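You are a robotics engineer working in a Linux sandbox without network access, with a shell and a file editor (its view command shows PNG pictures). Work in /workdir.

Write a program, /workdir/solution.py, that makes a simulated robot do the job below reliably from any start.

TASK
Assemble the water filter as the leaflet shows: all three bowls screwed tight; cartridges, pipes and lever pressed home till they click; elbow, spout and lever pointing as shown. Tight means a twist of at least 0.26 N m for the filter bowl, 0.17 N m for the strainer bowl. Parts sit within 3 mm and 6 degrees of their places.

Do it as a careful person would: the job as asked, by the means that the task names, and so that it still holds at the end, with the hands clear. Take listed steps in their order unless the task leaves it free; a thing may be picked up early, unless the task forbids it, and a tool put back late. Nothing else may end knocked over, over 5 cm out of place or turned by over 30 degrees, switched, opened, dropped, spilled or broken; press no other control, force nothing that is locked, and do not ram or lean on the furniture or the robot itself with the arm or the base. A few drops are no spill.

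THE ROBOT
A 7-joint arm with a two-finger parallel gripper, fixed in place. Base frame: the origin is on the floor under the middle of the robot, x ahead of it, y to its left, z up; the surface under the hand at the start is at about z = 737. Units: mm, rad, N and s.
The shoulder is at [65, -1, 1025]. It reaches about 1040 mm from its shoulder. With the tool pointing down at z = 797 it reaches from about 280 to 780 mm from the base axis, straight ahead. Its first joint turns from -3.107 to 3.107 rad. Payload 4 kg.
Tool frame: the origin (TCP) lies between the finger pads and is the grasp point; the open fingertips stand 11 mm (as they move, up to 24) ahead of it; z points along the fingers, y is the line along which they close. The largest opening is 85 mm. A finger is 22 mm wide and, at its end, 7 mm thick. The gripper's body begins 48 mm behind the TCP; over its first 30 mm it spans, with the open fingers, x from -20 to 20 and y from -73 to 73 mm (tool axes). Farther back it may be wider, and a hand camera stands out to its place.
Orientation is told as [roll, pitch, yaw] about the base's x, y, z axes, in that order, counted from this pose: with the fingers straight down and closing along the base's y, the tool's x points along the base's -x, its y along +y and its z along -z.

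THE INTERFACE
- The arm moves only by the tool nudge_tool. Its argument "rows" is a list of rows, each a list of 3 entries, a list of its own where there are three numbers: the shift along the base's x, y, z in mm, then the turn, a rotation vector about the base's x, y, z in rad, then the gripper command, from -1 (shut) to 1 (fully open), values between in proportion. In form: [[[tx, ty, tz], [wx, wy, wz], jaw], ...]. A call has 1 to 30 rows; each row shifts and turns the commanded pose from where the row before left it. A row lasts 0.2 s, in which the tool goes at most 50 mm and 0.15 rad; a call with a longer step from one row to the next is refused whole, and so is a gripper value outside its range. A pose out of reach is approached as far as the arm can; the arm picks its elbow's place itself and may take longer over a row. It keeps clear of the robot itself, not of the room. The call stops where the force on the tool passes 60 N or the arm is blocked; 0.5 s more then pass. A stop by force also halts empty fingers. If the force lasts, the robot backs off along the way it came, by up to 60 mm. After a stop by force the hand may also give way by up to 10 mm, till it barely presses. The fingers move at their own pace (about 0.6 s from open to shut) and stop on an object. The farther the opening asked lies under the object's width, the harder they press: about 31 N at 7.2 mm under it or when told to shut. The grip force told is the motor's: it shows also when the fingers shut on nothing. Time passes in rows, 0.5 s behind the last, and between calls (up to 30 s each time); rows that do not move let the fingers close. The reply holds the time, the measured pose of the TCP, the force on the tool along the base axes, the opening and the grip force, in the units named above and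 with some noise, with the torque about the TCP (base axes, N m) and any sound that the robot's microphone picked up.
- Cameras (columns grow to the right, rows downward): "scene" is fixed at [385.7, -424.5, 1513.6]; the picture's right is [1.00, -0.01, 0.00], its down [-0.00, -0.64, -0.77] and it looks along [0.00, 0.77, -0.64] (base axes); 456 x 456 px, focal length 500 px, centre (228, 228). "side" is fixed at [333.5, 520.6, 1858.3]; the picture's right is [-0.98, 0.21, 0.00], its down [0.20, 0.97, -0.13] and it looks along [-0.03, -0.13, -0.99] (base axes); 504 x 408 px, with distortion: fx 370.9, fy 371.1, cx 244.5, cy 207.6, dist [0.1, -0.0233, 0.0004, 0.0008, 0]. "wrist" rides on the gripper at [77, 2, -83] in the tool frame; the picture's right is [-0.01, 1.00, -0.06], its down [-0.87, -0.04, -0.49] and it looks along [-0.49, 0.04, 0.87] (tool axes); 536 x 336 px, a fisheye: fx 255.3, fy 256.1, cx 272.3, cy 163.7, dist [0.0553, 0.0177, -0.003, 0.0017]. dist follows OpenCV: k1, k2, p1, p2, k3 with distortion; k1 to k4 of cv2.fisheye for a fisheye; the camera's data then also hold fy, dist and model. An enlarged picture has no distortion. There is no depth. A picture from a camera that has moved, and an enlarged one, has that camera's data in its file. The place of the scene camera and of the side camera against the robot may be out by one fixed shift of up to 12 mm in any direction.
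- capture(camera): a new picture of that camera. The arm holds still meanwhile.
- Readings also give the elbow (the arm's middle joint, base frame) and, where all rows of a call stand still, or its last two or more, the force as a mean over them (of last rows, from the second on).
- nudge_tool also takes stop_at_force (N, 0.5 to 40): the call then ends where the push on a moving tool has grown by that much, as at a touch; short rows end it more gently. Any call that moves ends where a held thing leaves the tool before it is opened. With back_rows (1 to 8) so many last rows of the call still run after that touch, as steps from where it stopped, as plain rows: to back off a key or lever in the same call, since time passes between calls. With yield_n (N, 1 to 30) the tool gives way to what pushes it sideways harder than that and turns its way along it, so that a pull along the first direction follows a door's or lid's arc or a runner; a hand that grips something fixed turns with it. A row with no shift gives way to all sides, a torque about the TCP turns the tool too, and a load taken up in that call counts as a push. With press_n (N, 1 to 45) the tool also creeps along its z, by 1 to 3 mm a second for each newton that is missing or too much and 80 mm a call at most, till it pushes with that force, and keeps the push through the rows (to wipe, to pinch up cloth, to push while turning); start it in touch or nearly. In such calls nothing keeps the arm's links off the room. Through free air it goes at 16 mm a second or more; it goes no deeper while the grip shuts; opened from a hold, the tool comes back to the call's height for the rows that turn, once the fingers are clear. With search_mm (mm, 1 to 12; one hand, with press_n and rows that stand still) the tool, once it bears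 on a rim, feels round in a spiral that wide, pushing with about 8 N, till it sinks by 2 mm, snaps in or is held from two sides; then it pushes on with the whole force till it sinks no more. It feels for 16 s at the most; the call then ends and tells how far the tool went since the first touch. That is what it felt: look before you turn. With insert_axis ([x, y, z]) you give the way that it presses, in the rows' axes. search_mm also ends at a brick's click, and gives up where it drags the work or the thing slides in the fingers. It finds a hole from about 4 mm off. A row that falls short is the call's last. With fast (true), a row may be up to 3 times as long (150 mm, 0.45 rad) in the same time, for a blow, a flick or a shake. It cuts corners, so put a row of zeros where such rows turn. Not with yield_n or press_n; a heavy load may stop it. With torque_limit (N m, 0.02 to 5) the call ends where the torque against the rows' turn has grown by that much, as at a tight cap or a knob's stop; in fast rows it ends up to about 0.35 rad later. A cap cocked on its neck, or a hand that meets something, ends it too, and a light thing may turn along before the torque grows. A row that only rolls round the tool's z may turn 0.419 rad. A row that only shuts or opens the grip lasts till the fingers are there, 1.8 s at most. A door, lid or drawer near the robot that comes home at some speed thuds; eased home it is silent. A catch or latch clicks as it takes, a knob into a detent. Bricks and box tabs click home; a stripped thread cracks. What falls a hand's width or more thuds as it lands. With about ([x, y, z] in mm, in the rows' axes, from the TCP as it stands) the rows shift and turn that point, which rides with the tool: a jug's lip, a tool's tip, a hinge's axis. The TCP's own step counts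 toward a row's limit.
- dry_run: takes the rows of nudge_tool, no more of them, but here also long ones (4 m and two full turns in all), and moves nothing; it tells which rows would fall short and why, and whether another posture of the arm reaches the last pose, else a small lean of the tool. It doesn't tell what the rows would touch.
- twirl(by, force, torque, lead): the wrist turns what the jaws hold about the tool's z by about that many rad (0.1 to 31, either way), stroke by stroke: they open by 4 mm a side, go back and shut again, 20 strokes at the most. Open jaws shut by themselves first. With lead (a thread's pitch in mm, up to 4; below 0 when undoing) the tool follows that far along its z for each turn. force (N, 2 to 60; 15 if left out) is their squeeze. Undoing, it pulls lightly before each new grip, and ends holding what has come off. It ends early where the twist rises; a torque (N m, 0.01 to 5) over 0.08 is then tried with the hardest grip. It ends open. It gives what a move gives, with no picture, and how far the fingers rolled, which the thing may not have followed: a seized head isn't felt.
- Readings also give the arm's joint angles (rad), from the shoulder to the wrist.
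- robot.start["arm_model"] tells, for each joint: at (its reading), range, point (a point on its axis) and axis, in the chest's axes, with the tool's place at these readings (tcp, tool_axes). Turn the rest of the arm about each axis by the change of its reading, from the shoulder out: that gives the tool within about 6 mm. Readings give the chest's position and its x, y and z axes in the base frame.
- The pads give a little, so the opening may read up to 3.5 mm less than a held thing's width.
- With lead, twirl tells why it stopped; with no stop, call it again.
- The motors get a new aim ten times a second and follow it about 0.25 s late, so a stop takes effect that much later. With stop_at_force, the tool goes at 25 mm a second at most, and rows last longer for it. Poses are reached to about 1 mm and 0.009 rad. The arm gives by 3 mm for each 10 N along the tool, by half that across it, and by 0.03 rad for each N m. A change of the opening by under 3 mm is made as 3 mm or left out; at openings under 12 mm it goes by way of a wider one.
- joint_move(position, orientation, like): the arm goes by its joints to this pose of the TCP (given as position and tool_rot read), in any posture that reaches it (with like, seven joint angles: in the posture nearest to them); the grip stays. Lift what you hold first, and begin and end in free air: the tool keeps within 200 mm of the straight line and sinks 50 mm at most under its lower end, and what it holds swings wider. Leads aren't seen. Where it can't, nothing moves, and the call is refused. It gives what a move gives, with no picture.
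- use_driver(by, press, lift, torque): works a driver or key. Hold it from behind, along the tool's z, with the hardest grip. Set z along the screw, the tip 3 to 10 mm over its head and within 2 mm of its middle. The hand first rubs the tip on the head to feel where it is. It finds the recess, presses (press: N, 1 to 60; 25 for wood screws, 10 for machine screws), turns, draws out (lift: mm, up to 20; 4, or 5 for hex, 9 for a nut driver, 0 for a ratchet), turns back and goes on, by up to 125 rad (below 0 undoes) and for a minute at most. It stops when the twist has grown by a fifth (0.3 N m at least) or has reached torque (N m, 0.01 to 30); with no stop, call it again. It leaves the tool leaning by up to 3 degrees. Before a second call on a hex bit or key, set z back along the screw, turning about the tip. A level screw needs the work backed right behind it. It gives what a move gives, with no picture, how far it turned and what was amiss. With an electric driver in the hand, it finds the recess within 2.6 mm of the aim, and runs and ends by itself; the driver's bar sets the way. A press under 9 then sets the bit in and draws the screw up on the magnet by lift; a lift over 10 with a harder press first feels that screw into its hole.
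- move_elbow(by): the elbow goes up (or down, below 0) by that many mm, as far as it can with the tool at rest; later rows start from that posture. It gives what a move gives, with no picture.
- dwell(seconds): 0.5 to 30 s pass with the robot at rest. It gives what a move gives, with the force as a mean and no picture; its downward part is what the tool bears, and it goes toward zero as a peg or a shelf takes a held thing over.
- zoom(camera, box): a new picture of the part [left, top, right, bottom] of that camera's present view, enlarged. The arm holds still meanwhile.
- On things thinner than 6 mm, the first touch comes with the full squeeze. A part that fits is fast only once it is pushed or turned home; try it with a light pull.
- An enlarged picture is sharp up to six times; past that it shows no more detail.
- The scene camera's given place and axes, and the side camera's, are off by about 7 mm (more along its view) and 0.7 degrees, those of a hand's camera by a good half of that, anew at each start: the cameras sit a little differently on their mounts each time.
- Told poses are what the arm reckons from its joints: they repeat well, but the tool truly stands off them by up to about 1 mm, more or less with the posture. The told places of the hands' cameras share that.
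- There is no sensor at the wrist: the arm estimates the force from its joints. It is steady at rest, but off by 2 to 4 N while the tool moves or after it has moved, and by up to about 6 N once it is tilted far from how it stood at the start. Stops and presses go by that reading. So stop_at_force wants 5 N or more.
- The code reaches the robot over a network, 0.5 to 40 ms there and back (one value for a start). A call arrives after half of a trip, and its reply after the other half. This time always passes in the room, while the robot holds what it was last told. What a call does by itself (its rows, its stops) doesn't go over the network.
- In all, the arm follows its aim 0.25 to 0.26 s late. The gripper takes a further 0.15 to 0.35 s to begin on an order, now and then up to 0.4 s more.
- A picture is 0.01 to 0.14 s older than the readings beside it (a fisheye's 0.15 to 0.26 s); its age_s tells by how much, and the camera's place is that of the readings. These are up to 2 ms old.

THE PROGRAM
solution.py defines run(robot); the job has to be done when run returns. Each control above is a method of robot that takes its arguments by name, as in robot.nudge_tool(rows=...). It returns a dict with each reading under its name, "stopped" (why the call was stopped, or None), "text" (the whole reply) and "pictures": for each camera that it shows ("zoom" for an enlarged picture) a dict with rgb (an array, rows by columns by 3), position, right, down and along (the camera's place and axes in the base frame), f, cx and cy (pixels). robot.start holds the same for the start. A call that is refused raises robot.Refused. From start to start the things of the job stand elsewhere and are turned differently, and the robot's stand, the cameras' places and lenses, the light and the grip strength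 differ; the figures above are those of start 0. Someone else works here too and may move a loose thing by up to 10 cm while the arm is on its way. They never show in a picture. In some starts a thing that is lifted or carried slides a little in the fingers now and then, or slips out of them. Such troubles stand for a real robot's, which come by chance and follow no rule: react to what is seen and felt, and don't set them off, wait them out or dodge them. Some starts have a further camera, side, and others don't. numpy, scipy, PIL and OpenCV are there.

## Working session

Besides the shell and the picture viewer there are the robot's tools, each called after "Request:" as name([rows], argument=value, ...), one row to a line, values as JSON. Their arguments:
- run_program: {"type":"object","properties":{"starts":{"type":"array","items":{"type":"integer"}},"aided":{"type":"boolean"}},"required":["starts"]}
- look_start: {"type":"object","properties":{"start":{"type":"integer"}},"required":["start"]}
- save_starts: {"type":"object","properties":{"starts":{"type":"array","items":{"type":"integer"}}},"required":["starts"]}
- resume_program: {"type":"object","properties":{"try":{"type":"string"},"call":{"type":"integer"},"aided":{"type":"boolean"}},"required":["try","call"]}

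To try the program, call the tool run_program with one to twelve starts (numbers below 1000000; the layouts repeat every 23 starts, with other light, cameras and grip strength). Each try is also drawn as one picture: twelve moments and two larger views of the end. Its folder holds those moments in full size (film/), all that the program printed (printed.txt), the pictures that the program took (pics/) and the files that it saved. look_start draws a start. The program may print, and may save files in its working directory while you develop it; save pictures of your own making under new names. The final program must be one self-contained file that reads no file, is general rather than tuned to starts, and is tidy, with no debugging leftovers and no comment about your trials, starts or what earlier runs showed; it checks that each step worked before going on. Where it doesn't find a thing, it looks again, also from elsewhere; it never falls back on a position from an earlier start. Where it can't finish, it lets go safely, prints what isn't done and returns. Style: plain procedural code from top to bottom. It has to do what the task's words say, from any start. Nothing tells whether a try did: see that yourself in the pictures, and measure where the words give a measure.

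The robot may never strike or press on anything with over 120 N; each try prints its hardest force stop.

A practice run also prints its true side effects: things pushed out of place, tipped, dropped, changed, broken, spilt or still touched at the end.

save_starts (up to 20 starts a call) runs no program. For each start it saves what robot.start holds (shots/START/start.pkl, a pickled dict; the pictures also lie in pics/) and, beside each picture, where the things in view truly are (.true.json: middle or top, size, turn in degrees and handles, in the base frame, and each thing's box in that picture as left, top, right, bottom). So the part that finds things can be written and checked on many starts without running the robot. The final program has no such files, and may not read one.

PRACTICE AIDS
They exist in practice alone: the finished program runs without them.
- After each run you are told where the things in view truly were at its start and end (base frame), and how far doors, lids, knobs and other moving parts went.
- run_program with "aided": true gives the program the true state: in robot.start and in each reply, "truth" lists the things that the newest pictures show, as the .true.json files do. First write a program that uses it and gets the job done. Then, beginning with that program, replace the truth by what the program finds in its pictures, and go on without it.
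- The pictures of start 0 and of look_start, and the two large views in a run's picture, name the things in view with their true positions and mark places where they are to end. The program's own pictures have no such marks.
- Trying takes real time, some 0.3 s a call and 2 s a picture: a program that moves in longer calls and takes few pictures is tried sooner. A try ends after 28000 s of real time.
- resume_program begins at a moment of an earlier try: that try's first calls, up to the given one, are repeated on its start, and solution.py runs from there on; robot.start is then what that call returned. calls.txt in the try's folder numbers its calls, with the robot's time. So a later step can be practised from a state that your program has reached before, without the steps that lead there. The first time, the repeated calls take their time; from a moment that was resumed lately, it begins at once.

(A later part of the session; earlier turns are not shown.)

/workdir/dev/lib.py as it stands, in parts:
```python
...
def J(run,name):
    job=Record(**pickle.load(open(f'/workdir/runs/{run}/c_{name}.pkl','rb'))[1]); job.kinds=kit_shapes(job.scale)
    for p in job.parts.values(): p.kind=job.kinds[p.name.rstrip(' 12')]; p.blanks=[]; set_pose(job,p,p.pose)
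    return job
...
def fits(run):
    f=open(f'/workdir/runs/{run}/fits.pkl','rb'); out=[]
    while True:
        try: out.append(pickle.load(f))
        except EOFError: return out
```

View /workdir/tmp/a.png

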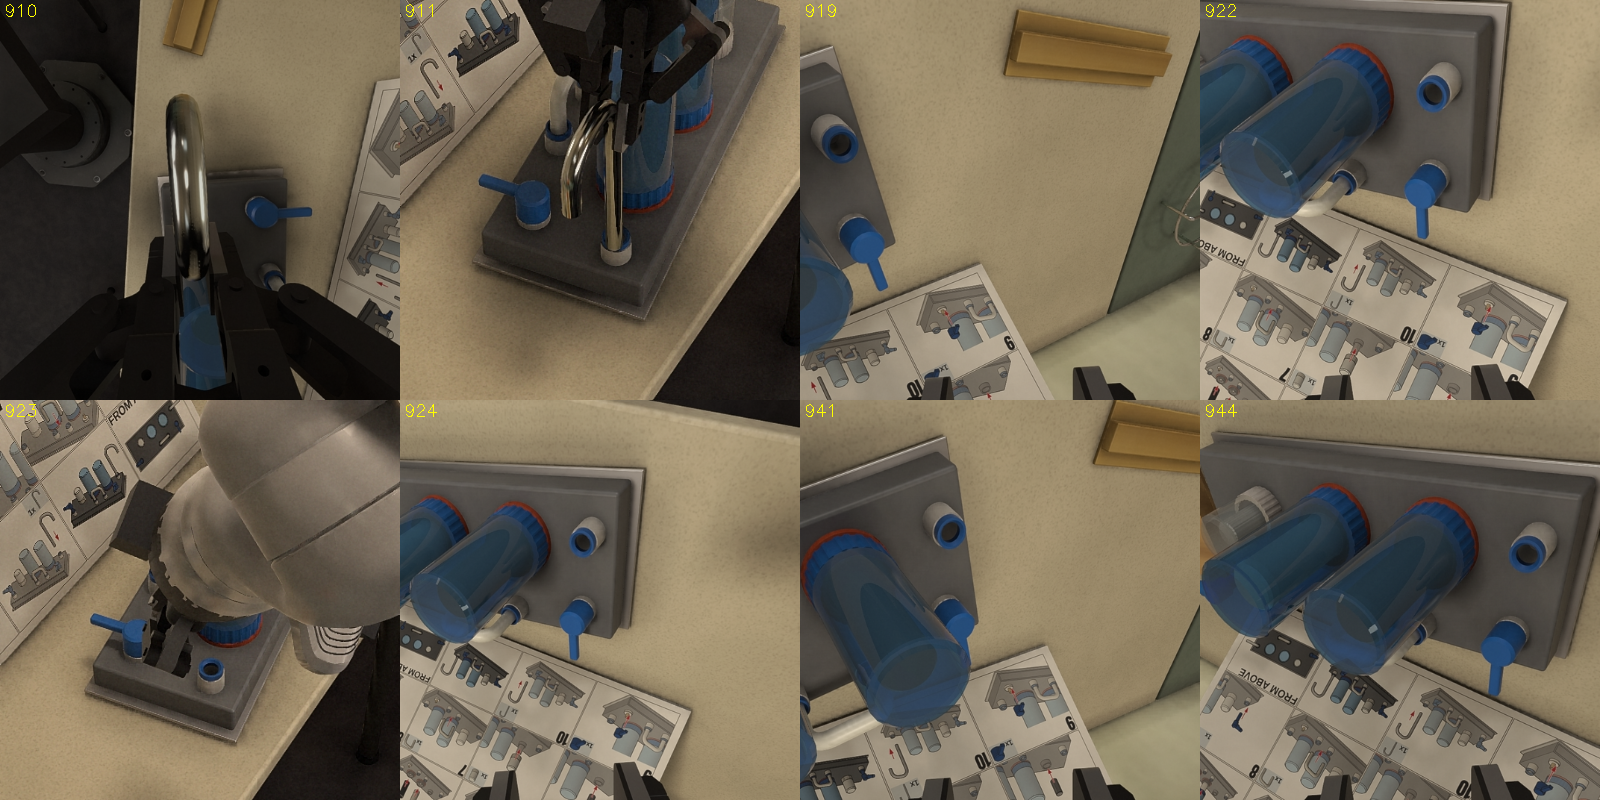

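```bash
cd /workdir && cat lg.sh; ls runs/035_start85; grep -n -a -E "#(907|908|912|913|914|915|916) " runs/035_start85/*.txt | cut -c1-700
```

```text
#!/usr/bin/env python3
# usage: lg.sh run [from-pattern [to-pattern]] : compact log
import sys,re,os
t=open(f'/workdir/runs/{sys.argv[1]}/log.txt').read()
if len(sys.argv)>2: t=t[re.search(sys.argv[2],t).start():]
if len(sys.argv)>3 and re.search(sys.argv[3],t): t=t[:re.search(sys.argv[3],t).end()]
for l in t.split('\n'):
    if re.search(r'#\d+ (zoom|dwell|joint)',l) and not re.search(r"\[['\"]",l) or 'REFUSED' in l and 'joint_move' in l: continue
    if not os.environ.get('ALL') and re.search(r'nudge n=\d+  t=',l) and not re.search(r"\[['\"]",l) and not re.search(r'n=3 .* g=([1-9])',l): continue
    l=re.sub(r" q[37]=[-0-9.]+| t=\d+| \([0-9.]+s\)|nudge |'",'',l.strip()).replace(', ',',').replace('stop_at_force','saf')
    print(re.sub(' +',' ',l)[:int(os.environ.get('W',260))])
c_0.pkl
c_1.pkl
c_10.pkl
c_11.pkl
c_2.pkl
c_3.pkl
c_4.pkl
c_5.pkl
c_6.pkl
c_7.pkl
c_8.pkl
c_9.pkl
calls.txt
f0044.jpg
f0045.jpg
f0046.jpg
f0052.jpg
f0055.jpg
f0064.jpg
f0067.jpg
f0071.jpg
f0076.jpg
f0077.jpg
f0083.jpg
f0084.jpg
f0085.jpg
f0086.jpg
f0093.jpg
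f0096.jpg
f0097.jpg
f0098.jpg
f0104.jpg
f0107.jpg
f0111.jpg
f0116.jpg
f0117.jpg
f0121.jpg
f0122.jpg
f0123.jpg
f0124.jpg
f0133.jpg
f0136.jpg
f0137.jpg
f0138.jpg
f0144.jpg
f0147.jpg
f0151.jpg
f0156.jpg
f0157.jpg
f0163.jpg
f0164.jpg
f0165.jpg
f0166.jpg
f0173.jpg
f0176.jpg
f0177.jpg
f0178.jpg
f0181.jpg
f0184.jpg
f0185.jpg
f0186.jpg
f0195.jpg
f0198.jpg
f0201.jpg
f0204.jpg
f0207.jpg
f0210.jpg
f0214.jpg
f0219.jpg
f0220.jpg
f0224.jpg
f0225.jpg
f0226.jpg
f0227.jpg
f0236.jpg
f0239.jpg
f0240.jpg
f0241.jpg
f0247.jpg
f0250.jpg
f0254.jpg
f0268.jpg
f0269.jpg
f0270.jpg
f0271.jpg
f0283.jpg
f0286.jpg
f0287.jpg
f0288.jpg
f0294.jpg
f0297.jpg
f0301.jpg
f0310.jpg
f0311.jpg
f0312.jpg
f0313.jpg
f0326.jpg
f0329.jpg
f0330.jpg
f0331.jpg
f0338.jpg
f0341.jpg
f0345.jpg
f0360.jpg
f0361.jpg
f0362.jpg
f0363.jpg
f0367.jpg
f0368.jpg
f0377.jpg
f0380.jpg
f0381.jpg
f0382.jpg
f0411.jpg
f0414.jpg
f0415.jpg
f0416.jpg
f0422.jpg
f0425.jpg
f0430.jpg
f0441.jpg
f0442.jpg
f0443.jpg
f0444.jpg
f0448.jpg
f0449.jpg
f0458.jpg
f0461.jpg
f0462.jpg
f0463.jpg
f0493.jpg
f0496.jpg
f0497.jpg
f0498.jpg
f0504.jpg
f0507.jpg
f0511.jpg
f0518.jpg
f0519.jpg
f0520.jpg
f0521.jpg
f0530.jpg
f0533.jpg
f0534.jpg
f0535.jpg
f0541.jpg
f0545.jpg
f0550.jpg
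f0553.jpg
f0556.jpg
f0559.jpg
f0563.jpg
f0577.jpg
f0578.jpg
f0585.jpg
f0588.jpg
f0591.jpg
f0594.jpg
f0598.jpg
f0611.jpg
f0612.jpg
f0613.jpg
f0614.jpg
f0618.jpg
f0619.jpg
f0627.jpg
f0630.jpg
f0631.jpg
f0632.jpg
f0670.jpg
f0673.jpg
f0674.jpg
f0675.jpg
f0681.jpg
f0684.jpg
f0688.jpg
f0698.jpg
f0699.jpg
f0700.jpg
f0701.jpg
f0710.jpg
f0714.jpg
f0715.jpg
f0716.jpg
f0727.jpg
f0732.jpg
f0733.jpg
f0734.jpg
f0740.jpg
f0743.jpg
f0747.jpg
f0756.jpg
f0757.jpg
f0758.jpg
f0759.jpg
f0768.jpg
f0771.jpg
f0772.jpg
f0773.jpg
f0777.jpg
f0782.jpg
f0783.jpg
f0788.jpg
f0791.jpg
f0792.jpg
f0793.jpg
f0805.jpg
f0808.jpg
f0809.jpg
f0810.jpg
f0816.jpg
f0819.jpg
f0823.jpg
f0837.jpg
f0838.jpg
f0839.jpg
f0840.jpg
f0848.jpg
f0851.jpg
f0852.jpg
f0853.jpg
f0865.jpg
f0868.jpg
f0869.jpg
f0870.jpg
f0876.jpg
f0879.jpg
f0884.jpg
f0897.jpg
f0898.jpg
f0901.jpg
f0902.jpg
f0903.jpg
f0904.jpg
f0910.jpg
f0911.jpg
f0919.jpg
f0922.jpg
f0923.jpg
f0924.jpg
f0927.jpg
f0930.jpg
f0931.jpg
f0932.jpg
f0941.jpg
f0944.jpg
f0947.jpg
f0950.jpg
f0969.jpg
f0972.jpg
f0977.jpg
f0984.jpg
f0987.jpg
f0990.jpg
f0995.jpg
f0998.jpg
f1001.jpg
f1004.jpg
f1010.jpg
f1013.jpg
f1016.jpg
f1019.jpg
f1043.jpg
f1047.jpg
f1050.jpg
f1054.jpg
f1057.jpg
f1060.jpg
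f1063.jpg
f1066.jpg
f1071.jpg
f1074.jpg
f1077.jpg
f1080.jpg
f1086.jpg
f1089.jpg
f1092.jpg
f1095.jpg
f1113.jpg
f1121.jpg
f1125.jpg
f1130.jpg
f1133.jpg
f1136.jpg
f1139.jpg
f1142.jpg
f1146.jpg
f1153.jpg
f1156.jpg
f1159.jpg
f1164.jpg
f1171.jpg
f1174.jpg
f1177.jpg
f1181.jpg
f1184.jpg
f1187.jpg
f1190.jpg
f1196.jpg
f1199.jpg
f1202.jpg
f1205.jpg
f1223.jpg
f1226.jpg
f1229.jpg
f1232.jpg
f1235.jpg
f1238.jpg
f1241.jpg
f1244.jpg
f1263.jpg
f1266.jpg
f1269.jpg
f1273.jpg
f1276.jpg
f1279.jpg
f1282.jpg
f1285.jpg
f1288.jpg
f1291.jpg
f1294.jpg
f1297.jpg
f1302.jpg
f1305.jpg
f1308.jpg
f1311.jpg
f1315.jpg
f1322.jpg
f1325.jpg
f1328.jpg
f1334.jpg
f1337.jpg
f1340.jpg
f1343.jpg
f1361.jpg
f1368.jpg
f1372.jpg
f1377.jpg
f1382.jpg
f1386.jpg
f1389.jpg
f1394.jpg
f1400.jpg
f1404.jpg
f1407.jpg
f1410.jpg
f1428.jpg
f1431.jpg
f1434.jpg
f1437.jpg
f1448.jpg
f1452.jpg
f1456.jpg
f1459.jpg
f1464.jpg
f1467.jpg
f1470.jpg
f1473.jpg
f1479.jpg
f1482.jpg
f1485.jpg
f1488.jpg
f1506.jpg
f1509.jpg
f1512.jpg
f1515.jpg
f1518.jpg
f1521.jpg
f1524.jpg
f1527.jpg
f1545.jpg
f1554.jpg
f1557.jpg
f1560.jpg
f1563.jpg
f1566.jpg
f1569.jpg
f1572.jpg
f1575.jpg
f1578.jpg
f1583.jpg
f1586.jpg
f1589.jpg
f1592.jpg
f1598.jpg
f1602.jpg
f1605.jpg
f1608.jpg
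f1626.jpg
f1634.jpg
f1638.jpg
f1643.jpg
f1646.jpg
f1649.jpg
f1652.jpg
f1655.jpg
f1673.jpg
f1676.jpg
f1679.jpg
f1683.jpg
f1686.jpg
f1689.jpg
f1694.jpg
f1698.jpg
f1701.jpg
f1704.jpg
f1707.jpg
f1712.jpg
f1716.jpg
f1719.jpg
f1722.jpg
f1725.jpg
f1731.jpg
f1734.jpg
f1737.jpg
f1740.jpg
f1758.jpg
f1761.jpg
f1764.jpg
f1767.jpg
f1770.jpg
f1773.jpg
f1776.jpg
f1779.jpg
f1798.jpg
f1807.jpg
f1810.jpg
f1813.jpg
f1816.jpg
f1820.jpg
f1823.jpg
f1826.jpg
f1829.jpg
f1832.jpg
f1835.jpg
f1840.jpg
f1844.jpg
f1847.jpg
f1850.jpg
f1856.jpg
f1860.jpg
f1863.jpg
f1866.jpg
f1884.jpg
f1887.jpg
f1890.jpg
f1893.jpg
f1896.jpg
f1899.jpg
f1902.jpg
f1905.jpg
f1924.jpg
f1933.jpg
f1936.jpg
f1939.jpg
f1942.jpg
f1945.jpg
f1948.jpg
f1951.jpg
f1954.jpg
f1957.jpg
f1960.jpg
f1965.jpg
f1972.jpg
f1975.jpg
f1978.jpg
f1984.jpg
f1987.jpg
f1990.jpg
f1993.jpg
f1997.jpg
f2004.jpg
f2007.jpg
f2010.jpg
f2016.jpg
f2019.jpg
f2022.jpg
f2025.jpg
f2043.jpg
f2046.jpg
f2057.jpg
f2061.jpg
f2064.jpg
f2068.jpg
f2071.jpg
f2074.jpg
f2092.jpg
f2099.jpg
f2102.jpg
f2105.jpg
f2108.jpg
f2111.jpg
f2114.jpg
f2117.jpg
f2120.jpg
f2123.jpg
f2126.jpg
f2130.jpg
film
film.png
fits.pkl
log.txt
pics
printed.txt
solution.py
v0006.pkl
v0009.pkl
v0012.pkl
v0015.pkl
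v0018.pkl
v0021.pkl
v0024.pkl
v0028.pkl
v0031.pkl
v0034.pkl
v0037.pkl
v0040.pkl
v0043.pkl
v0044.pkl
v0045.pkl
v0046.pkl
v0049.pkl
v0052.pkl
v0055.pkl
v0058.pkl
v0064.pkl
v0067.pkl
v0071.pkl
v0076.pkl
v0077.pkl
v0083.pkl
v0084.pkl
v0085.pkl
v0086.pkl
v0093.pkl
v0096.pkl
v0097.pkl
v0098.pkl
v0101.pkl
v0104.pkl
v0107.pkl
v0111.pkl
v0116.pkl
v0117.pkl
v0121.pkl
v0122.pkl
v0123.pkl
v0124.pkl
v0133.pkl
v0136.pkl
v0137.pkl
v0138.pkl
v0141.pkl
v0144.pkl
v0147.pkl
v0151.pkl
v0156.pkl
v0157.pkl
v0163.pkl
v0164.pkl
v0165.pkl
v0166.pkl
v0173.pkl
v0176.pkl
v0177.pkl
v0178.pkl
v0181.pkl
v0184.pkl
v0185.pkl
v0186.pkl
v0189.pkl
v0192.pkl
v0195.pkl
v0198.pkl
v0201.pkl
v0204.pkl
v0207.pkl
v0210.pkl
v0214.pkl
v0219.pkl
v0220.pkl
v0224.pkl
v0225.pkl
v0226.pkl
v0227.pkl
v0236.pkl
v0239.pkl
v0240.pkl
v0241.pkl
v0244.pkl
v0247.pkl
v0250.pkl
v0254.pkl
v0268.pkl
v0269.pkl
v0270.pkl
v0271.pkl
v0283.pkl
v0286.pkl
v0287.pkl
v0288.pkl
v0291.pkl
v0294.pkl
v0297.pkl
v0301.pkl
v0310.pkl
v0311.pkl
v0312.pkl
v0313.pkl
v0326.pkl
v0329.pkl
v0330.pkl
v0331.pkl
v0334.pkl
v0338.pkl
v0341.pkl
v0345.pkl
v0360.pkl
v0361.pkl
v0362.pkl
v0363.pkl
v0367.pkl
v0368.pkl
v0377.pkl
v0380.pkl
v0381.pkl
v0382.pkl
v0411.pkl
v0414.pkl
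v0415.pkl
v0416.pkl
v0419.pkl
v0422.pkl
v0425.pkl
v0430.pkl
v0441.pkl
v0442.pkl
v0443.pkl
v0444.pkl
v0448.pkl
v0449.pkl
v0458.pkl
v0461.pkl
v0462.pkl
v0463.pkl
v0493.pkl
v0496.pkl
v0497.pkl
v0498.pkl
v0501.pkl
v0504.pkl
v0507.pkl
v0511.pkl
v0518.pkl
v0519.pkl
v0520.pkl
v0521.pkl
v0530.pkl
v0533.pkl
v0534.pkl
v0535.pkl
v0538.pkl
v0541.pkl
v0545.pkl
v0550.pkl
v0553.pkl
v0556.pkl
v0559.pkl
v0563.pkl
v0577.pkl
v0578.pkl
v0585.pkl
v0588.pkl
v0591.pkl
v0594.pkl
v0598.pkl
v0611.pkl
v0612.pkl
v0613.pkl
v0614.pkl
v0618.pkl
v0619.pkl
v0627.pkl
v0630.pkl
v0631.pkl
v0632.pkl
v0670.pkl
v0673.pkl
v0674.pkl
v0675.pkl
v0678.pkl
v0681.pkl
v0684.pkl
v0688.pkl
v0698.pkl
v0699.pkl
v0700.pkl
v0701.pkl
v0710.pkl
v0714.pkl
v0715.pkl
v0716.pkl
v0727.pkl
v0732.pkl
v0733.pkl
v0734.pkl
v0737.pkl
v0740.pkl
v0743.pkl
v0747.pkl
v0756.pkl
v0757.pkl
v0758.pkl
v0759.pkl
v0768.pkl
v0771.pkl
v0772.pkl
v0773.pkl
v0777.pkl
v0782.pkl
v0783.pkl
v0788.pkl
v0791.pkl
v0792.pkl
v0793.pkl
v0805.pkl
v0808.pkl
v0809.pkl
v0810.pkl
v0813.pkl
v0816.pkl
v0819.pkl
v0823.pkl
v0837.pkl
v0838.pkl
v0839.pkl
v0840.pkl
v0848.pkl
v0851.pkl
v0852.pkl
v0853.pkl
v0865.pkl
v0868.pkl
v0869.pkl
v0870.pkl
v0873.pkl
v0876.pkl
v0879.pkl
v0884.pkl
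v0897.pkl
v0898.pkl
v0901.pkl
v0902.pkl
v0903.pkl
v0904.pkl
v0910.pkl
v0911.pkl
v0919.pkl
v0922.pkl
v0923.pkl
v0924.pkl
v0927.pkl
v0930.pkl
v0931.pkl
v0932.pkl
v0935.pkl
v0938.pkl
v0941.pkl
v0944.pkl
v0947.pkl
v0950.pkl
v0954.pkl
v0957.pkl
v0960.pkl
v0963.pkl
v0966.pkl
v0969.pkl
v0972.pkl
v0977.pkl
v0984.pkl
v0987.pkl
v0990.pkl
v0995.pkl
v0998.pkl
v1001.pkl
v1004.pkl
v1007.pkl
v1010.pkl
v1013.pkl
v1016.pkl
v1019.pkl
v1022.pkl
v1025.pkl
v1028.pkl
v1031.pkl
v1034.pkl
v1043.pkl
v1047.pkl
v1050.pkl
v1054.pkl
v1057.pkl
v1060.pkl
v1063.pkl
v1066.pkl
v1071.pkl
v1074.pkl
v1077.pkl
v1080.pkl
v1083.pkl
v1086.pkl
v1089.pkl
v1092.pkl
v1095.pkl
v1098.pkl
v1101.pkl
v1104.pkl
v1107.pkl
v1110.pkl
v1113.pkl
v1121.pkl
v1125.pkl
v1130.pkl
v1133.pkl
v1136.pkl
v1139.pkl
v1142.pkl
v1146.pkl
v1153.pkl
v1156.pkl
v1159.pkl
v1164.pkl
v1171.pkl
v1174.pkl
v1177.pkl
v1181.pkl
v1184.pkl
v1187.pkl
v1190.pkl
v1193.pkl
v1196.pkl
v1199.pkl
v1202.pkl
v1205.pkl
v1208.pkl
v1211.pkl
v1214.pkl
v1217.pkl
v1220.pkl
v1223.pkl
v1226.pkl
v1229.pkl
v1232.pkl
v1235.pkl
v1238.pkl
v1241.pkl
v1244.pkl
v1248.pkl
v1251.pkl
v1254.pkl
v1257.pkl
v1260.pkl
v1263.pkl
v1266.pkl
v1269.pkl
v1273.pkl
v1276.pkl
v1279.pkl
v1282.pkl
v1285.pkl
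v1288.pkl
v1291.pkl
v1294.pkl
v1297.pkl
v1302.pkl
v1305.pkl
v1308.pkl
v1311.pkl
v1315.pkl
v1322.pkl
v1325.pkl
v1328.pkl
v1331.pkl
v1334.pkl
v1337.pkl
v1340.pkl
v1343.pkl
v1346.pkl
v1349.pkl
v1352.pkl
v1355.pkl
v1358.pkl
v1361.pkl
v1368.pkl
v1372.pkl
v1377.pkl
v1382.pkl
v1386.pkl
v1389.pkl
v1394.pkl
v1397.pkl
v1400.pkl
v1404.pkl
v1407.pkl
v1410.pkl
v1413.pkl
v1416.pkl
v1419.pkl
v1422.pkl
v1425.pkl
v1428.pkl
v1431.pkl
v1434.pkl
v1437.pkl
v1448.pkl
v1452.pkl
v1456.pkl
v1459.pkl
v1464.pkl
v1467.pkl
v1470.pkl
v1473.pkl
v1476.pkl
v1479.pkl
v1482.pkl
v1485.pkl
v1488.pkl
v1491.pkl
v1494.pkl
v1497.pkl
v1500.pkl
v1503.pkl
v1506.pkl
v1509.pkl
v1512.pkl
v1515.pkl
v1518.pkl
v1521.pkl
v1524.pkl
v1527.pkl
v1530.pkl
v1533.pkl
v1536.pkl
v1539.pkl
v1542.pkl
v1545.pkl
v1554.pkl
v1557.pkl
v1560.pkl
v1563.pkl
v1566.pkl
v1569.pkl
v1572.pkl
v1575.pkl
v1578.pkl
v1583.pkl
v1586.pkl
v1589.pkl
v1592.pkl
v1595.pkl
v1598.pkl
v1602.pkl
v1605.pkl
v1608.pkl
v1611.pkl
v1614.pkl
v1617.pkl
v1620.pkl
v1623.pkl
v1626.pkl
v1634.pkl
v1638.pkl
v1643.pkl
v1646.pkl
v1649.pkl
v1652.pkl
v1655.pkl
v1658.pkl
v1661.pkl
v1664.pkl
v1667.pkl
v1670.pkl
v1673.pkl
v1676.pkl
v1679.pkl
v1683.pkl
v1686.pkl
v1689.pkl
v1694.pkl
v1698.pkl
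v1701.pkl
v1704.pkl
v1707.pkl
v1712.pkl
v1716.pkl
v1719.pkl
v1722.pkl
v1725.pkl
v1728.pkl
v1731.pkl
v1734.pkl
v1737.pkl
v1740.pkl
v1743.pkl
v1746.pkl
v1749.pkl
v1752.pkl
v1755.pkl
v1758.pkl
v1761.pkl
v1764.pkl
v1767.pkl
v1770.pkl
v1773.pkl
v1776.pkl
v1779.pkl
v1783.pkl
v1786.pkl
v1789.pkl
v1792.pkl
v1795.pkl
v1798.pkl
v1807.pkl
v1810.pkl
v1813.pkl
v1816.pkl
v1820.pkl
v1823.pkl
v1826.pkl
v1829.pkl
v1832.pkl
v1835.pkl
v1840.pkl
v1844.pkl
v1847.pkl
v1850.pkl
v1853.pkl
v1856.pkl
v1860.pkl
v1863.pkl
v1866.pkl
v1869.pkl
v1872.pkl
v1875.pkl
v1878.pkl
v1881.pkl
v1884.pkl
v1887.pkl
v1890.pkl
v1893.pkl
v1896.pkl
v1899.pkl
v1902.pkl
v1905.pkl
v1908.pkl
v1912.pkl
v1915.pkl
v1918.pkl
v1921.pkl
v1924.pkl
v1933.pkl
v1936.pkl
v1939.pkl
v1942.pkl
v1945.pkl
v1948.pkl
v1951.pkl
v1954.pkl
v1957.pkl
v1960.pkl
v1965.pkl
v1972.pkl
v1975.pkl
v1978.pkl
v1981.pkl
v1984.pkl
v1987.pkl
v1990.pkl
v1993.pkl
v1997.pkl
v2004.pkl
v2007.pkl
v2010.pkl
v2013.pkl
v2016.pkl
v2019.pkl
v2022.pkl
v2025.pkl
v2028.pkl
v2031.pkl
v2034.pkl
v2037.pkl
v2040.pkl
v2043.pkl
v2046.pkl
v2057.pkl
v2061.pkl
v2064.pkl
v2068.pkl
v2071.pkl
v2074.pkl
v2077.pkl
v2080.pkl
v2083.pkl
v2086.pkl
v2089.pkl
v2092.pkl
v2099.pkl
v2102.pkl
v2105.pkl
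v2108.pkl
v2111.pkl
v2114.pkl
v2117.pkl
v2120.pkl
v2123.pkl
v2126.pkl
v2130.pkl
runs/035_start85/log.txt:1182:   #907 nudge n=20 {'stop_at_force': 7} t=2094 p=[321.2, 296.0, 935.8] F=[-0.5, -1.2, 1.3] M=[-0.02, -0.21, -0.24] w=11.9 g=64.2 q3=-0.07 q7=2.10 ["stopped in row 19: the force on the tool changed by as much as was asked; the commanded pose now lies on the row's line, as far along as the tool got"] (5.8s)
runs/035_start85/log.txt:1183:   #908 nudge n=5 {'stop_at_force': 14} t=2095 p=[321.4, 296.1, 935.8] F=[-1.3, -2.2, 9.6] M=[-0.11, -0.05, -0.24] w=11.9 g=64.5 q3=-0.07 q7=2.09  (5.7s)
runs/035_start85/log.txt:1190:   #912 nudge n=3  t=2098 p=[321.5, 296.1, 935.8] F=[-1.4, -2.14, 9.83] M=[-0.11, -0.06, -0.23] w=11.9 g=64.5 q3=-0.07 q7=2.10  (9.5s)
runs/035_start85/log.txt:1191:   #913 nudge n=19 {'stop_at_force': 40.0} t=2103 p=[321.4, 296.3, 935.7] F=[-1.7, -0.3, 1.8] M=[-0.19, -0.39, -0.16] w=11.9 g=64.9 q3=-0.08 q7=2.09 ["stopped in row 19: the force on the tool changed by as much as was asked; the commanded pose now lies on the row's line, as far along as the tool got"] (17.3s)
runs/035_start85/log.txt:1192:   #914 nudge n=1  t=2104 p=[322.7, 297.4, 935.8] F=[-1.3, -0.4, 1.5] M=[-0.11, -0.39, -0.15] w=11.9 g=64.4 q3=-0.08 q7=2.09  (2.1s)
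runs/035_start85/log.txt:1194:   #915 nudge n=3  t=2105 p=[322.7, 297.4, 935.8] F=[-1.74, -0.42, 0.11] M=[-0.11, -0.42, -0.16] w=34.6 g=0.1 q3=-0.07 q7=2.08 ['heard: thud'] (3.2s)
runs/035_start85/log.txt:1195:   #916 nudge n=5  t=2107 p=[321.9, 297.3, 996.0] F=[-0.8, -1.2, -1.4] M=[0.03, -0.16, -0.16] w=34.6 g=0.0 q3=-0.08 q7=2.04 ['heard: thud'] (0.9s)
```

```bash
cd /workdir && cat dev/lib.py; ls dev; cat src/30_camera.py
```

```text
import glob,os,pickle,sys,time,json
exec(''.join(open(f).read() for f in sorted(glob.glob('/workdir/src/*.py'))))
from PIL import Image
sys.path.insert(0,'/workdir')
from mont import mont
np.set_printoptions(precision=2,suppress=True,linewidth=170)
def loadv(f):
    d=pickle.load(open(f,'rb')); d['rgb']=cv2.imdecode(d['rgb'],1); d['file']=f; d.setdefault('arm',[]); d['play']=1.2 if d.get('camera')=='scene' else .25; return Record(**d)
def V(run,*ns): return [loadv(f'/workdir/runs/{run}/v{n:04d}.pkl') for n in ns]
def J(run,name):
    job=Record(**pickle.load(open(f'/workdir/runs/{run}/c_{name}.pkl','rb'))[1]); job.kinds=kit_shapes(job.scale)
    for p in job.parts.values(): p.kind=job.kinds[p.name.rstrip(' 12')]; p.blanks=[]; set_pose(job,p,p.pose)
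    return job
def views(run,tag=None):
    vs=[loadv(f) for f in sorted(glob.glob(f'/workdir/runs/{run}/v*.pkl'))]
    return [v for v in vs if tag is None or v.tag==tag or (isinstance(tag,tuple) and v.tag in tag)]
def label(im,t):
    im=im.copy(); cv2.putText(im,str(t),(4,16),0,.55,(255,255,0),1); return im
def cached(run):
    job=pickle.load(open('/workdir/tmp/cache.pkl','rb'))[run]; vs=views(run)
    for v in vs: v.pose=v.told@job.correction
    return job,vs
RUNS=sorted((os.path.basename(d) for d in glob.glob('/workdir/runs/008*')),key=lambda s:int(s.split('start')[1])%23)
def ortho(v,P,lo,hi,res,step,gamma=.7):
    g=np.stack(np.meshgrid(np.arange(lo[0],hi[0],res),np.arange(hi[1],lo[1],-res),[0.]),-1)[:,:,0]
    im=sample(v.rgb,project(v,carry(P,g))); im=((im/255.)**gamma*255).astype('u1')
    for x in np.arange(np.ceil(lo[0]/step)*step,hi[0],step):
        for y in np.arange(np.ceil(lo[1]/step)*step,hi[1],step): cv2.circle(im,(int(round((x-lo[0])/res)),int(round((hi[1]-y)/res))),1,(255,255,0),-1)
        cv2.putText(im,'%d'%x,(int((x-lo[0])/res)-8,10),0,.33,(255,255,255))
    for y in np.arange(np.ceil(lo[1]/step)*step,hi[1],step): cv2.putText(im,'%d'%y,(0,int((hi[1]-y)/res)+3),0,.33,(255,255,255))
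    return im
def room_others(job):
    L,w=job.leaflet; s=job.scale
    foot=pose(L[:3,3],frame(Z,L[:3,0]))
    return [box(L,[-.505*w,0,-3],[.505*w,.73*w,0]),box(foot,[-.505*w,0,0],[.505*w,.459*w,8]),box(job.manifold,np.array([-160,-66,0])*s,np.array([160,66,33])*s)]
def draw(v,kind,where,im=None,col=(0,255,0)):
    im=v.rgb.copy() if im is None else im
    for p in project(v,carry(where,outline(kind,where,v.pose[:3,3])[0])): cv2.circle(im,(int(p[0]*8),int(p[1]*8)),6,col,-1,cv2.LINE_AA,3)
    return im
def crop(v,im,point,half,size=300):
    c=project(v,point); h=half/pixel_size(v,point); k=size/2/h
    return cv2.warpAffine(im,np.array([[k,0,size/2-k*c[0]],[0,k,size/2-k*c[1]]]),(size,size))
def fits(run):
    f=open(f'/workdir/runs/{run}/fits.pkl','rb'); out=[]
    while True:
        try: out.append(pickle.load(f))
        except EOFError: return out
collect1.py
collect2.py
drop_m.py
drops.py
full.py
harness.py
hook.py
jt.py
jt2.py
kin.py
lib.py
lost.py
manfit.py
manmodel.py
mkcache.py
nopress.py
odd.py
pointer.py
presses.py
probe.py
puts.py
raw.py
rings.py
screws.py
show.py
story.py
t_any.py
t_carry.py
t_false.py
t_fit.py
t_hand.py
t_lever.py
t_man.py
t_plan.py
t_resc.py
t_ring.py
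t_room.py
t_search.py
t_shove.py
t_stuck.py
t_track.py
t_why.py
unused.py
wall.py
x1.py
x10.py
x2.py
x3.py
x4.py
x5.py
x6.py
x7.py
x9.py
xlib.py
yawfits.py
# ---------------------------------------------------------------- the cameras

def camera_pose(picture):
    return pose(picture["position"], frame(picture["along"], picture["right"]))


def fisheye_pixel(lens, ray):
    angle = np.arctan2(np.hypot(ray[0], ray[1]), ray[2])
    bent = angle * np.polyval([*lens["dist"][::-1], 1.0], angle ** 2)
    return np.array([lens["cx"], lens["cy"]]) + bent * unit(ray[:2]) * [lens["f"], lens["fy"]]


def enlarge(job, camera, middle, half):
    """A view of the square round a pixel of a camera."""
    size = np.array(job.lenses[camera]["rgb"].shape[1::-1])
    half = np.clip(half, size.max() / 13, size.min() / 2.4)
    middle = np.clip(middle, half, size - half)
    square = [int(v) for v in np.round([*(middle - half), *(middle + half)])]
    picture = job.robot.zoom(camera=camera, box=square)["pictures"]["zoom"]
    told = camera_pose(picture)
    elbow, wrist = job.reply["elbow"], carry(job.tool, -job.arm.hand_length * Z)
    arm = [cylinder(job.arm.points[1], elbow, 50), cylinder(elbow, wrist, 48)] if camera == "scene" else []
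    return Record(rgb=np.asarray(picture["rgb"], np.uint8), told=told, pose=told @ job.corrections[camera],
                  f=picture["f"], centre=np.array([picture["cx"], picture["cy"]]) - 0.5, tool=job.tool,
                  opening=job.opening, arm=arm, play=1.2 * job.scene_aligned if camera == "scene" else 0.25)


def snap(job, point, radius):
    """The hand camera's view of a ball round a point, from where the hand is."""
    lens, ray = job.lenses["wrist"], carry(inverse(job.tool @ job.mount), point)
    return enlarge(job, "wrist", fisheye_pixel(lens, ray), lens["f"] * np.arctan2(radius, np.linalg.norm(ray)))


def snap_from_afar(job, point, radius):
    """The scene camera's view of a ball round a point."""
    lens = job.lenses["scene"]
    ray = carry(inverse(camera_pose(lens) @ job.corrections["scene"]), point)
    return enlarge(job, "scene", [lens["cx"], lens["cy"]] + lens["f"] * ray[:2] / ray[2], lens["f"] * radius / ray[2])


def second_view(job, point, radius):
    """A list with the scene camera's view of a point, or an empty one if that camera couldn't be aligned."""
    return [snap_from_afar(job, point, radius)] if job.scene_aligned else []


def project(view, points):
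    local = (np.asarray(points) - view.pose[:3, 3]) @ view.pose[:3, :3]
    return view.centre + view.f * local[..., :2] / np.maximum(local[..., 2:], 1.0)


def rays(view, pixels):
    flat = (np.asarray(pixels, float) - view.centre) / view.f
    return unit(np.concatenate([flat, np.ones_like(flat[..., :1])], -1) @ view.pose[:3, :3].T)


def on_level(view, pixels, level):
    ray = rays(view, pixels)
    return view.pose[:3, 3] + ray * (level - view.pose[2, 3]) / np.minimum(ray[..., 2:], -0.05)


def look_at(job, point, radius, distance, toward=Z, spin=None, screens=()):
    """Takes the camera to see a point, from as near to the direction `toward` as it can, and past any load."""
    sight = frame([-0.24, 0.55 if job.held else 0, 0.97], X)
    leans = [(0.0, 0.0)] + [(lean, k * np.pi / 4) for lean in (0.2, 0.4, 0.65) for k in range(8)]
    poses, costs = [], []
    for lean, side in leans:
        back = frame(toward, X) @ turn(heading(side) * lean) @ Z
        hidden = blocked(screens, point + back * distance, point + ring_points(radius / 2, 0, 12)).mean()
        for extra in (0, 50, 120):
            for roll in np.arange(12) * np.pi / 6 if spin is None else spin + np.array([0, -0.3, 0.3]):
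                axes = frame(-back, heading(roll)) @ sight.T
                poses.append(pose(point + back * (distance + extra) - axes @ job.mount[:3, 3], axes))
                costs.append(lean * 4 + extra / 60 + hidden * 6)
    poses = np.array(poses)
    joints, slack = joints_for(job.arm, poses)
    costs = costs + np.abs(joints - job.joints).max(1) * 0.4 + np.maximum(0.6 - slack, 0) * 3
    usable = np.flatnonzero(slack > 0.1)
    usable = usable[travel_gaps(job, joints[usable]) > 25] if len(usable) else usable
    for k in usable[np.argsort(costs[usable])][:4]:
        if travel(job, poses[k]):
            rest(job)
            return snap(job, point, radius)
    return None


def begin(robot):
    """Everything that the program knows, as it stands at the start."""
    job = Record(robot=robot, arm=read_arm(robot.start), lenses=robot.start["pictures"], scene_aligned=False,
                 corrections={"wrist": np.eye(4), "scene": np.eye(4)}, jaw=1.0, clicked=False, held=None,
                 load=np.zeros((0, 4)), solids={}, level=737.0, scale=1.0, parts={}, chance=np.random.default_rng(0))
    note(job, robot.start)
    job.mount = inverse(job.tool) @ camera_pose(job.lenses["wrist"])
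    rest(job)
    return job
```

```bash
cd /workdir && cat > dev/x11.py <<'E'
exec(open('dev/lib.py').read())
run='035_start85'
job=J(run,11); kind=job.kinds['curved spout']
F=fits(run)
print(type(F[0]), F[0].keys() if isinstance(F[0],dict) else [type(x) for x in F[0]])
E
python dev/x11.py; grep -n "fits.pkl" -B12 -A3 dev/harness.py | cut -c1-220; cat src/70_find.py
```

```text
<class 'tuple'> [<class 'str'>, <class 'list'>, <class 'numpy.ndarray'>, <class 'numpy.ndarray'>, <class 'float'>]
1-# ---- development harness
2-import pickle, time
3-np.set_printoptions(precision=2, suppress=True, linewidth=170)
4-_LOG = open('log.txt', 'w')
5:_N = [0, 0]; _FITS = open('fits.pkl', 'wb')
6-TRUTH = {}
7-def log(*a):
8-    print(*a, file=_LOG, flush=True)
# ---------------------------------------------------------------- finding parts

COLOURS = ("red", "blue", "wood", "dark", "pale", "grey")
WAYS = 8  # edges are sorted into so many directions
ON_TABLE = (10, 10, 0.6, 0.008, 0.008, 0.3)  # how freely a part at rest may shift and turn in a fit


def outline(kind, where, eye):
    """The points of a part's edges that are seen from the eye, and their tangents, in the part's frame."""
    eye = carry(inverse(where), eye)
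    middle, axis, radius = kind.flanks[:, :3], kind.flanks[:, 3:6], kind.flanks[:, 6:]
    aside = np.cross(axis, eye - middle)
    sine = np.minimum(radius / (np.linalg.norm(aside, axis=1, keepdims=True) + 1e-6), 1)
    near, aside = np.cross(unit(aside), axis) * sine, unit(aside) * np.sqrt(1 - sine ** 2)
    broadside = np.linalg.norm(np.cross(axis, unit(eye - middle)), axis=1) * np.sqrt(1 - sine[:, 0] ** 2)
    kept = np.arange(len(middle)) * 0.618 % 1 < 1.3 * broadside - 0.1
    sides = [np.hstack([middle + radius * (near + side * aside), axis])[kept] for side in (-1, 1)]
    edges = np.vstack([kind.edges, *sides])
    edges = edges[~blocked(kind.solids, eye, edges[:, :3], -0.45)]
    return edges[:, :3], edges[:, 3:]


def drawn(view, where, points, tangents):
    """The pixels of edge points, and the edges' normals in the picture."""
    pixels = project(view, carry(where, points))
    return pixels, unit((project(view, carry(where, points + tangents)) - pixels)[:, ::-1] * [1, -1])


def shows(view, points, others, margin=4):
    """Which points are in the picture and hidden neither by the robot nor by other things."""
    hidden = hidden_by_hand(view, points) | blocked(others, view.pose[:3, 3], points, -1.0)
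    return in_picture(view, project(view, points), margin) & ~hidden


def seen_edges(view, kind, where, reach, others):
    """Points of a part's outline, where they are seen, the normals in mm a pixel, and how clear the edges are."""
    points, tangents = outline(kind, where, view.pose[:3, 3])
    world = carry(where, points)
    pixels, normals = drawn(view, where, points, tangents)
    size = pixel_size(view, world)
    offset, strength = nearest_edges(view, pixels, normals, np.clip(reach / size.mean(), 1.5, 40))
    clear, shown = strength ** 2 / (strength ** 2 + 0.018 ** 2), shows(view, world, others, 6)
    return [column[shown] for column in (points, pixels + normals * offset[:, None], normals * size[:, None], clear)]


def fit_pose(views, kind, guess, freedom, others=(), about=None, reaches=(3.0, 2.0, 1.2, 0.8)):
    """Fits a part's outline to the views. Gives its pose and the share of the outline that is seen there.

    `freedom` tells how far the part may well be shifted along and turned about the axes of the frame `about`.
    Each view may also be off a little as a whole, by its `play`.
    """
    about = pose(carry(guess, kind.middle)) if about is None else about
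    within = inverse(about) @ guess

    def placed(x):
        return about @ pose(x[:3] * freedom[:3], turn(x[3:6] * freedom[3:])) @ within

    def as_seen(x):
        where, offsets = placed(x), x[6:].reshape(-1, 2)
        return [(view, shifted(where, view.pose[:3, :2] @ off * view.play)) for view, off in zip(views, offsets)]

    def misses(x):
        return np.concatenate([((project(view, carry(where, points)) - pixels) * normals).sum(1)
                               for (view, where), (points, pixels, normals, _) in zip(as_seen(x), seen)])

    x = np.zeros(6 + 2 * len(views))
    for reach in reaches:
        seen = [seen_edges(view, kind, where, reach, others) for view, where in as_seen(x)]
        clear = np.concatenate([edges[3] for edges in seen])
        if len(clear) < 12:
            return guess, 0.0
        grain = np.concatenate([np.linalg.norm(edges[2], axis=1) for edges in seen]) + 0.3
        slopes = (np.array([misses(x + step) for step in np.eye(len(x)) * 1e-3]) - misses(x)).T * 1e3
        for _ in range(3):
            left = misses(x)
            weight = clear * (0.6 / grain / (1 + (left / (0.4 * reach)) ** 2)) ** 2
            x = x - np.linalg.solve(slopes.T * weight @ slopes + np.eye(len(x)), slopes.T @ (weight * left) + x)
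    return placed(x), float((clear * np.exp(-0.5 * (misses(x) / grain) ** 2)).sum() / (len(clear) + 5))


def coarse_pixels(view, cell):
    return np.stack(np.meshgrid(np.arange(0, view.rgb.shape[1], cell), np.arange(0, view.rgb.shape[0], cell)), -1)


def edge_maps(view, cell):
    """Coarse maps of the picture's edges, one for each of the WAYS, with `cell` pixels to a cell."""
    image = tints(view)
    down, right = (slope / (image[..., :1] + 25) for slope in np.gradient(image, axis=(0, 1)))
    rises = [np.linalg.norm(right * np.cos(a) + down * np.sin(a), axis=2) for a in np.arange(WAYS) * np.pi / WAYS]
    rises = np.maximum(np.array(rises) - 1.5 * np.roll(rises, WAYS // 2, 0), 0) ** 2
    spread = np.ones((int(cell) * 2 + 1,) * 2)
    edges = [cv2.dilate((rise / (rise + 0.016 ** 2)).astype(np.float32), spread) for rise in rises]
    return np.array([sample(cv2.blur(edge - 0.5 * across, spread.shape), coarse_pixels(view, cell))
                     for edge, across in zip(edges, np.roll(edges, WAYS // 2, 0))])


def ways_of(normals):
    return np.round(np.arctan2(normals[:, 1], normals[:, 0]) * WAYS / np.pi).astype(int) % WAYS


def fit_among(views, kind, poses, shifts, freedom, others=(), about=None):
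    """As fit_pose, but starting from the first pose and from the likeliest of all the poses at all the shifts."""
    merit, count = np.zeros((len(poses), len(shifts))), np.full((len(poses), 1), 10)
    for view in views:
        cell = max(1.3 / pixel_size(view, carry(poses[0], kind.middle)), 1.0)
        maps = np.pad(edge_maps(view, cell), ((0, 0), (1, 1), (1, 1)), constant_values=0.15)
        for k, where in enumerate(poses):
            points, tangents = (column[::2] for column in outline(kind, where, view.pose[:3, 3]))
            world, normals = carry(where, points), drawn(view, where, points, tangents)[1]
            shown = shows(view, world, others)
            cells = np.round(project(view, world[shown] + shifts[:, None]) / cell) + 1
            cells = np.clip(cells, 0, np.array(maps.shape[:0:-1]) - 1).astype(int)
            merit[k] += maps[ways_of(normals[shown]), cells[..., 1], cells[..., 0]].sum(1)
            count[k] += shown.sum()
    guesses = [poses[0]]
    for k in np.argsort(-(merit / count).ravel())[:40]:
        guess = shifted(poses[k // len(shifts)], shifts[k % len(shifts)])
        if len(guesses) < 7 and min(apart(kind, guess, other) for other in guesses) > 2.8:
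            guesses.append(guess)
    fits = [fit_pose(views, kind, guess, freedom, others, about) for guess in guesses]
    return fits[int(np.argmax([share + 0.015 * (k == 0) for k, (_, share) in enumerate(fits)]))]


def apart(kind, one, other):
    """How far a part moves, at the most, from one pose to another."""
    points = np.array([kind.middle + Z * kind.size, kind.middle - Z * kind.size]) if kind.round else kind.balls[:, :3]
    return np.linalg.norm(carry(one, points) - carry(other, points), axis=1).max()


def cue_maps(job, view, others, cell):
    """The edge maps, and then maps of how well the picture shows each of the COLOURS."""
    image, grid = tints(view), coarse_pixels(view, cell)
    ground, coarse = on_level(view, grid, job.level + 5), sample(image, grid)
    hidden = hidden_by_hand(view, ground) | blocked(others, view.pose[:3, 3], ground, 2.0)
    hues = coarse[..., 1:] / (coarse[..., :1] + 12)
    bare = ~hidden & over_worktop(job, ground, 0)
    bare = bare if bare.sum() > 100 else np.ones_like(bare)
    bare &= coarse[..., 0] >= np.median(coarse[bare, 0])
    light = coarse[..., 0] / np.median(coarse[bare, 0])
    red, yellow = np.moveaxis(hues - np.median(hues[bare], 0), -1, 0)
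    plain = np.minimum(3 - np.abs(red) / 0.1, 4 - np.abs(yellow + 0.08) / 0.1)
    colours = np.clip([red / 0.2 - 1, -yellow / 0.25 - 1, np.minimum(light / 0.15 - 1.5, 1 + (red + yellow) / 0.2),
                       np.minimum(2.5 - light / 0.25, plain + 1), np.minimum(light / 0.15 - 1.8, plain), plain], 0, 1)
    maps = np.vstack([edge_maps(view, cell), colours]).astype(np.float32)
    maps[:, hidden] = 0.15
    return maps


def over_worktop(job, points, margin):
    flat = carry(inverse(job.worktop), points)[..., :2]
    return ((flat > job.extent[0] - margin) & (flat < job.extent[1] + margin)).all(-1)


def merits_round(view, maps, cell, kind, where, reach):
    """How well a part's outline and colour suit the padded maps when slid by up to `reach` cells."""
    pixels, normals = drawn(view, where, *outline(kind, where, view.pose[:3, 3]))
    windows = np.lib.stride_tricks.sliding_window_view(maps, (2 * reach + 1,) * 2, (1, 2))

    def mean_at(layers, pixels):
        cells = np.clip(np.round(pixels / cell).astype(int) + reach + 1, 0, np.array(windows.shape[2:0:-1]) - 1)
        return windows[layers, cells[:, 1], cells[:, 0]].mean(0)

    every = len(pixels) // 70 + 1
    colour = mean_at(WAYS + COLOURS.index(kind.colour), project(view, carry(where, kind.spots)))
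    return mean_at(ways_of(normals[::every]), pixels[::every]) * (0.15 + 0.85 * colour)


def padded(maps, reach):
    return np.pad(maps, ((0, 0),) + ((2 * reach + 1,) * 2,) * 2, constant_values=0.15)


def match_near(view, maps, cell, kind, where, reach):
    """Slides a part's outline over the maps. Gives the best merit and the pose there."""
    merit, middle = merits_round(view, maps, cell, kind, where, reach), carry(where, kind.middle)
    best = np.array(np.unravel_index(merit.argmax(), merit.shape))[::-1] - reach
    return merit.max(), shifted(where, on_level(view, project(view, middle) + best * cell, middle[2]) - middle)


def fit_any_way(job, views, part):
    """As fit_pose, for a part that lies near its last place but may be turned any way, as on top of something."""
    kind, others = part.kind, screens_for(job, part.name)
    tilted = [turn(job.chance.normal(0, 0.18, 3)) @ turn(Z * yaw) @ lie[:3, :3]
              for lie in kind.rests for yaw in np.arange(0, 2 * np.pi, 0.025)]
    poses = [pose(part.last, axes) @ pose(-kind.middle) for axes in (*tilted, *Rotation.random(900, 0).as_matrix())]
    rounds = ((kind.size / 13, 11, 30, 0.2), (kind.size / 20, 5, 12, 0.08), (max(kind.size / 45, 1.3), 4, 6, 0.0))
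    for grain, reach, kept, spread in rounds:
        shifts = lattice(*[(-reach, reach + 1)] * 3) * grain
        merit = np.zeros((len(poses), len(shifts)), np.float32)
        for view in views:
            cell = grain / pixel_size(view, part.last)
            maps = padded(cue_maps(job, view, (), cell), 2 * reach)
            cells = np.round((project(view, part.last + shifts) - project(view, part.last)) / cell).astype(int)
            column, row = np.clip(cells + 2 * reach, 0, 4 * reach).T
            merit += [merits_round(view, maps, cell, kind, where, 2 * reach)[row, column] for where in poses]
        poses = np.array([shifted(where, shifts[k]) for where, k in zip(poses, merit.argmax(1))])
        sunk = np.maximum(-gaps_of(job, kind.balls, poses, (part.name,)) / grain - 1, 0)
        best = poses[np.argsort(0.05 * sunk - merit.max(1))[:kept]]
        poses = [turned_about(where, carry(where, kind.middle), vector)
                 for where in best for vector in job.chance.normal(0, spread, (16, 3))]
    fits = [fit_pose(views, kind, where, (3, 3, 3, 0.1, 0.1, 0.1), others) for where in best]
    return max(fits, key=lambda fit: fit[1])


def search(job, view, kind, rests, others):
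    """The poses at which a part of this kind may be in the view, each with its merit, the best first."""
    middle = on_level(view, np.array(view.rgb.shape[1::-1]) / 2, job.level)
    grain = max(kind.size / 30, 1.5)
    cell, reach = grain / pixel_size(view, middle), int(42 / grain)
    maps = cue_maps(job, view, others, cell)
    promise = maps[:WAYS].max(0) * ndimage.maximum_filter(maps[WAYS + COLOURS.index(kind.colour)], 5) > 0.4
    wider, matches = padded(maps, reach), []
    for row, column in lattice((reach, maps.shape[1], 2 * reach), (reach, maps.shape[2], 2 * reach)).astype(int):
        if promise[row - reach:row + reach, column - reach:column + reach].sum() < 8:
            continue
        for lie in rests:
            place = on_level(view, np.array([column, row]) * cell, job.level + carry(lie, kind.middle)[2])
            if over_worktop(job, place, [170, 60]):
                count = 1 if kind.round and abs(lie[2, 2]) > 0.9 else int(2 * kind.size / grain)
                for yaw in np.arange(count) * 2 * np.pi / count:
                    where = pose([*place[:2], job.level], turn(Z * yaw)) @ lie
                    matches.append(match_near(view, wider, cell, kind, where, reach))
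    matches = [match for match in matches if over_worktop(job, carry(match[1], kind.middle), [120, 8])]
    found = []
    for merit, where in sorted(matches, key=lambda match: -match[0])[:60]:
        if len(found) < 6 and merit > 0.2 and all(apart(kind, where, other) > 14 for _, _, other in found):
            fitted, share = fit_pose([view], kind, where, ON_TABLE, others, reaches=(1.5 * grain, grain, 1.0))
            found.append((np.sqrt(merit * share), fitted, where))
    return [entry[:2] for entry in sorted(found, key=lambda entry: -entry[0])]
```

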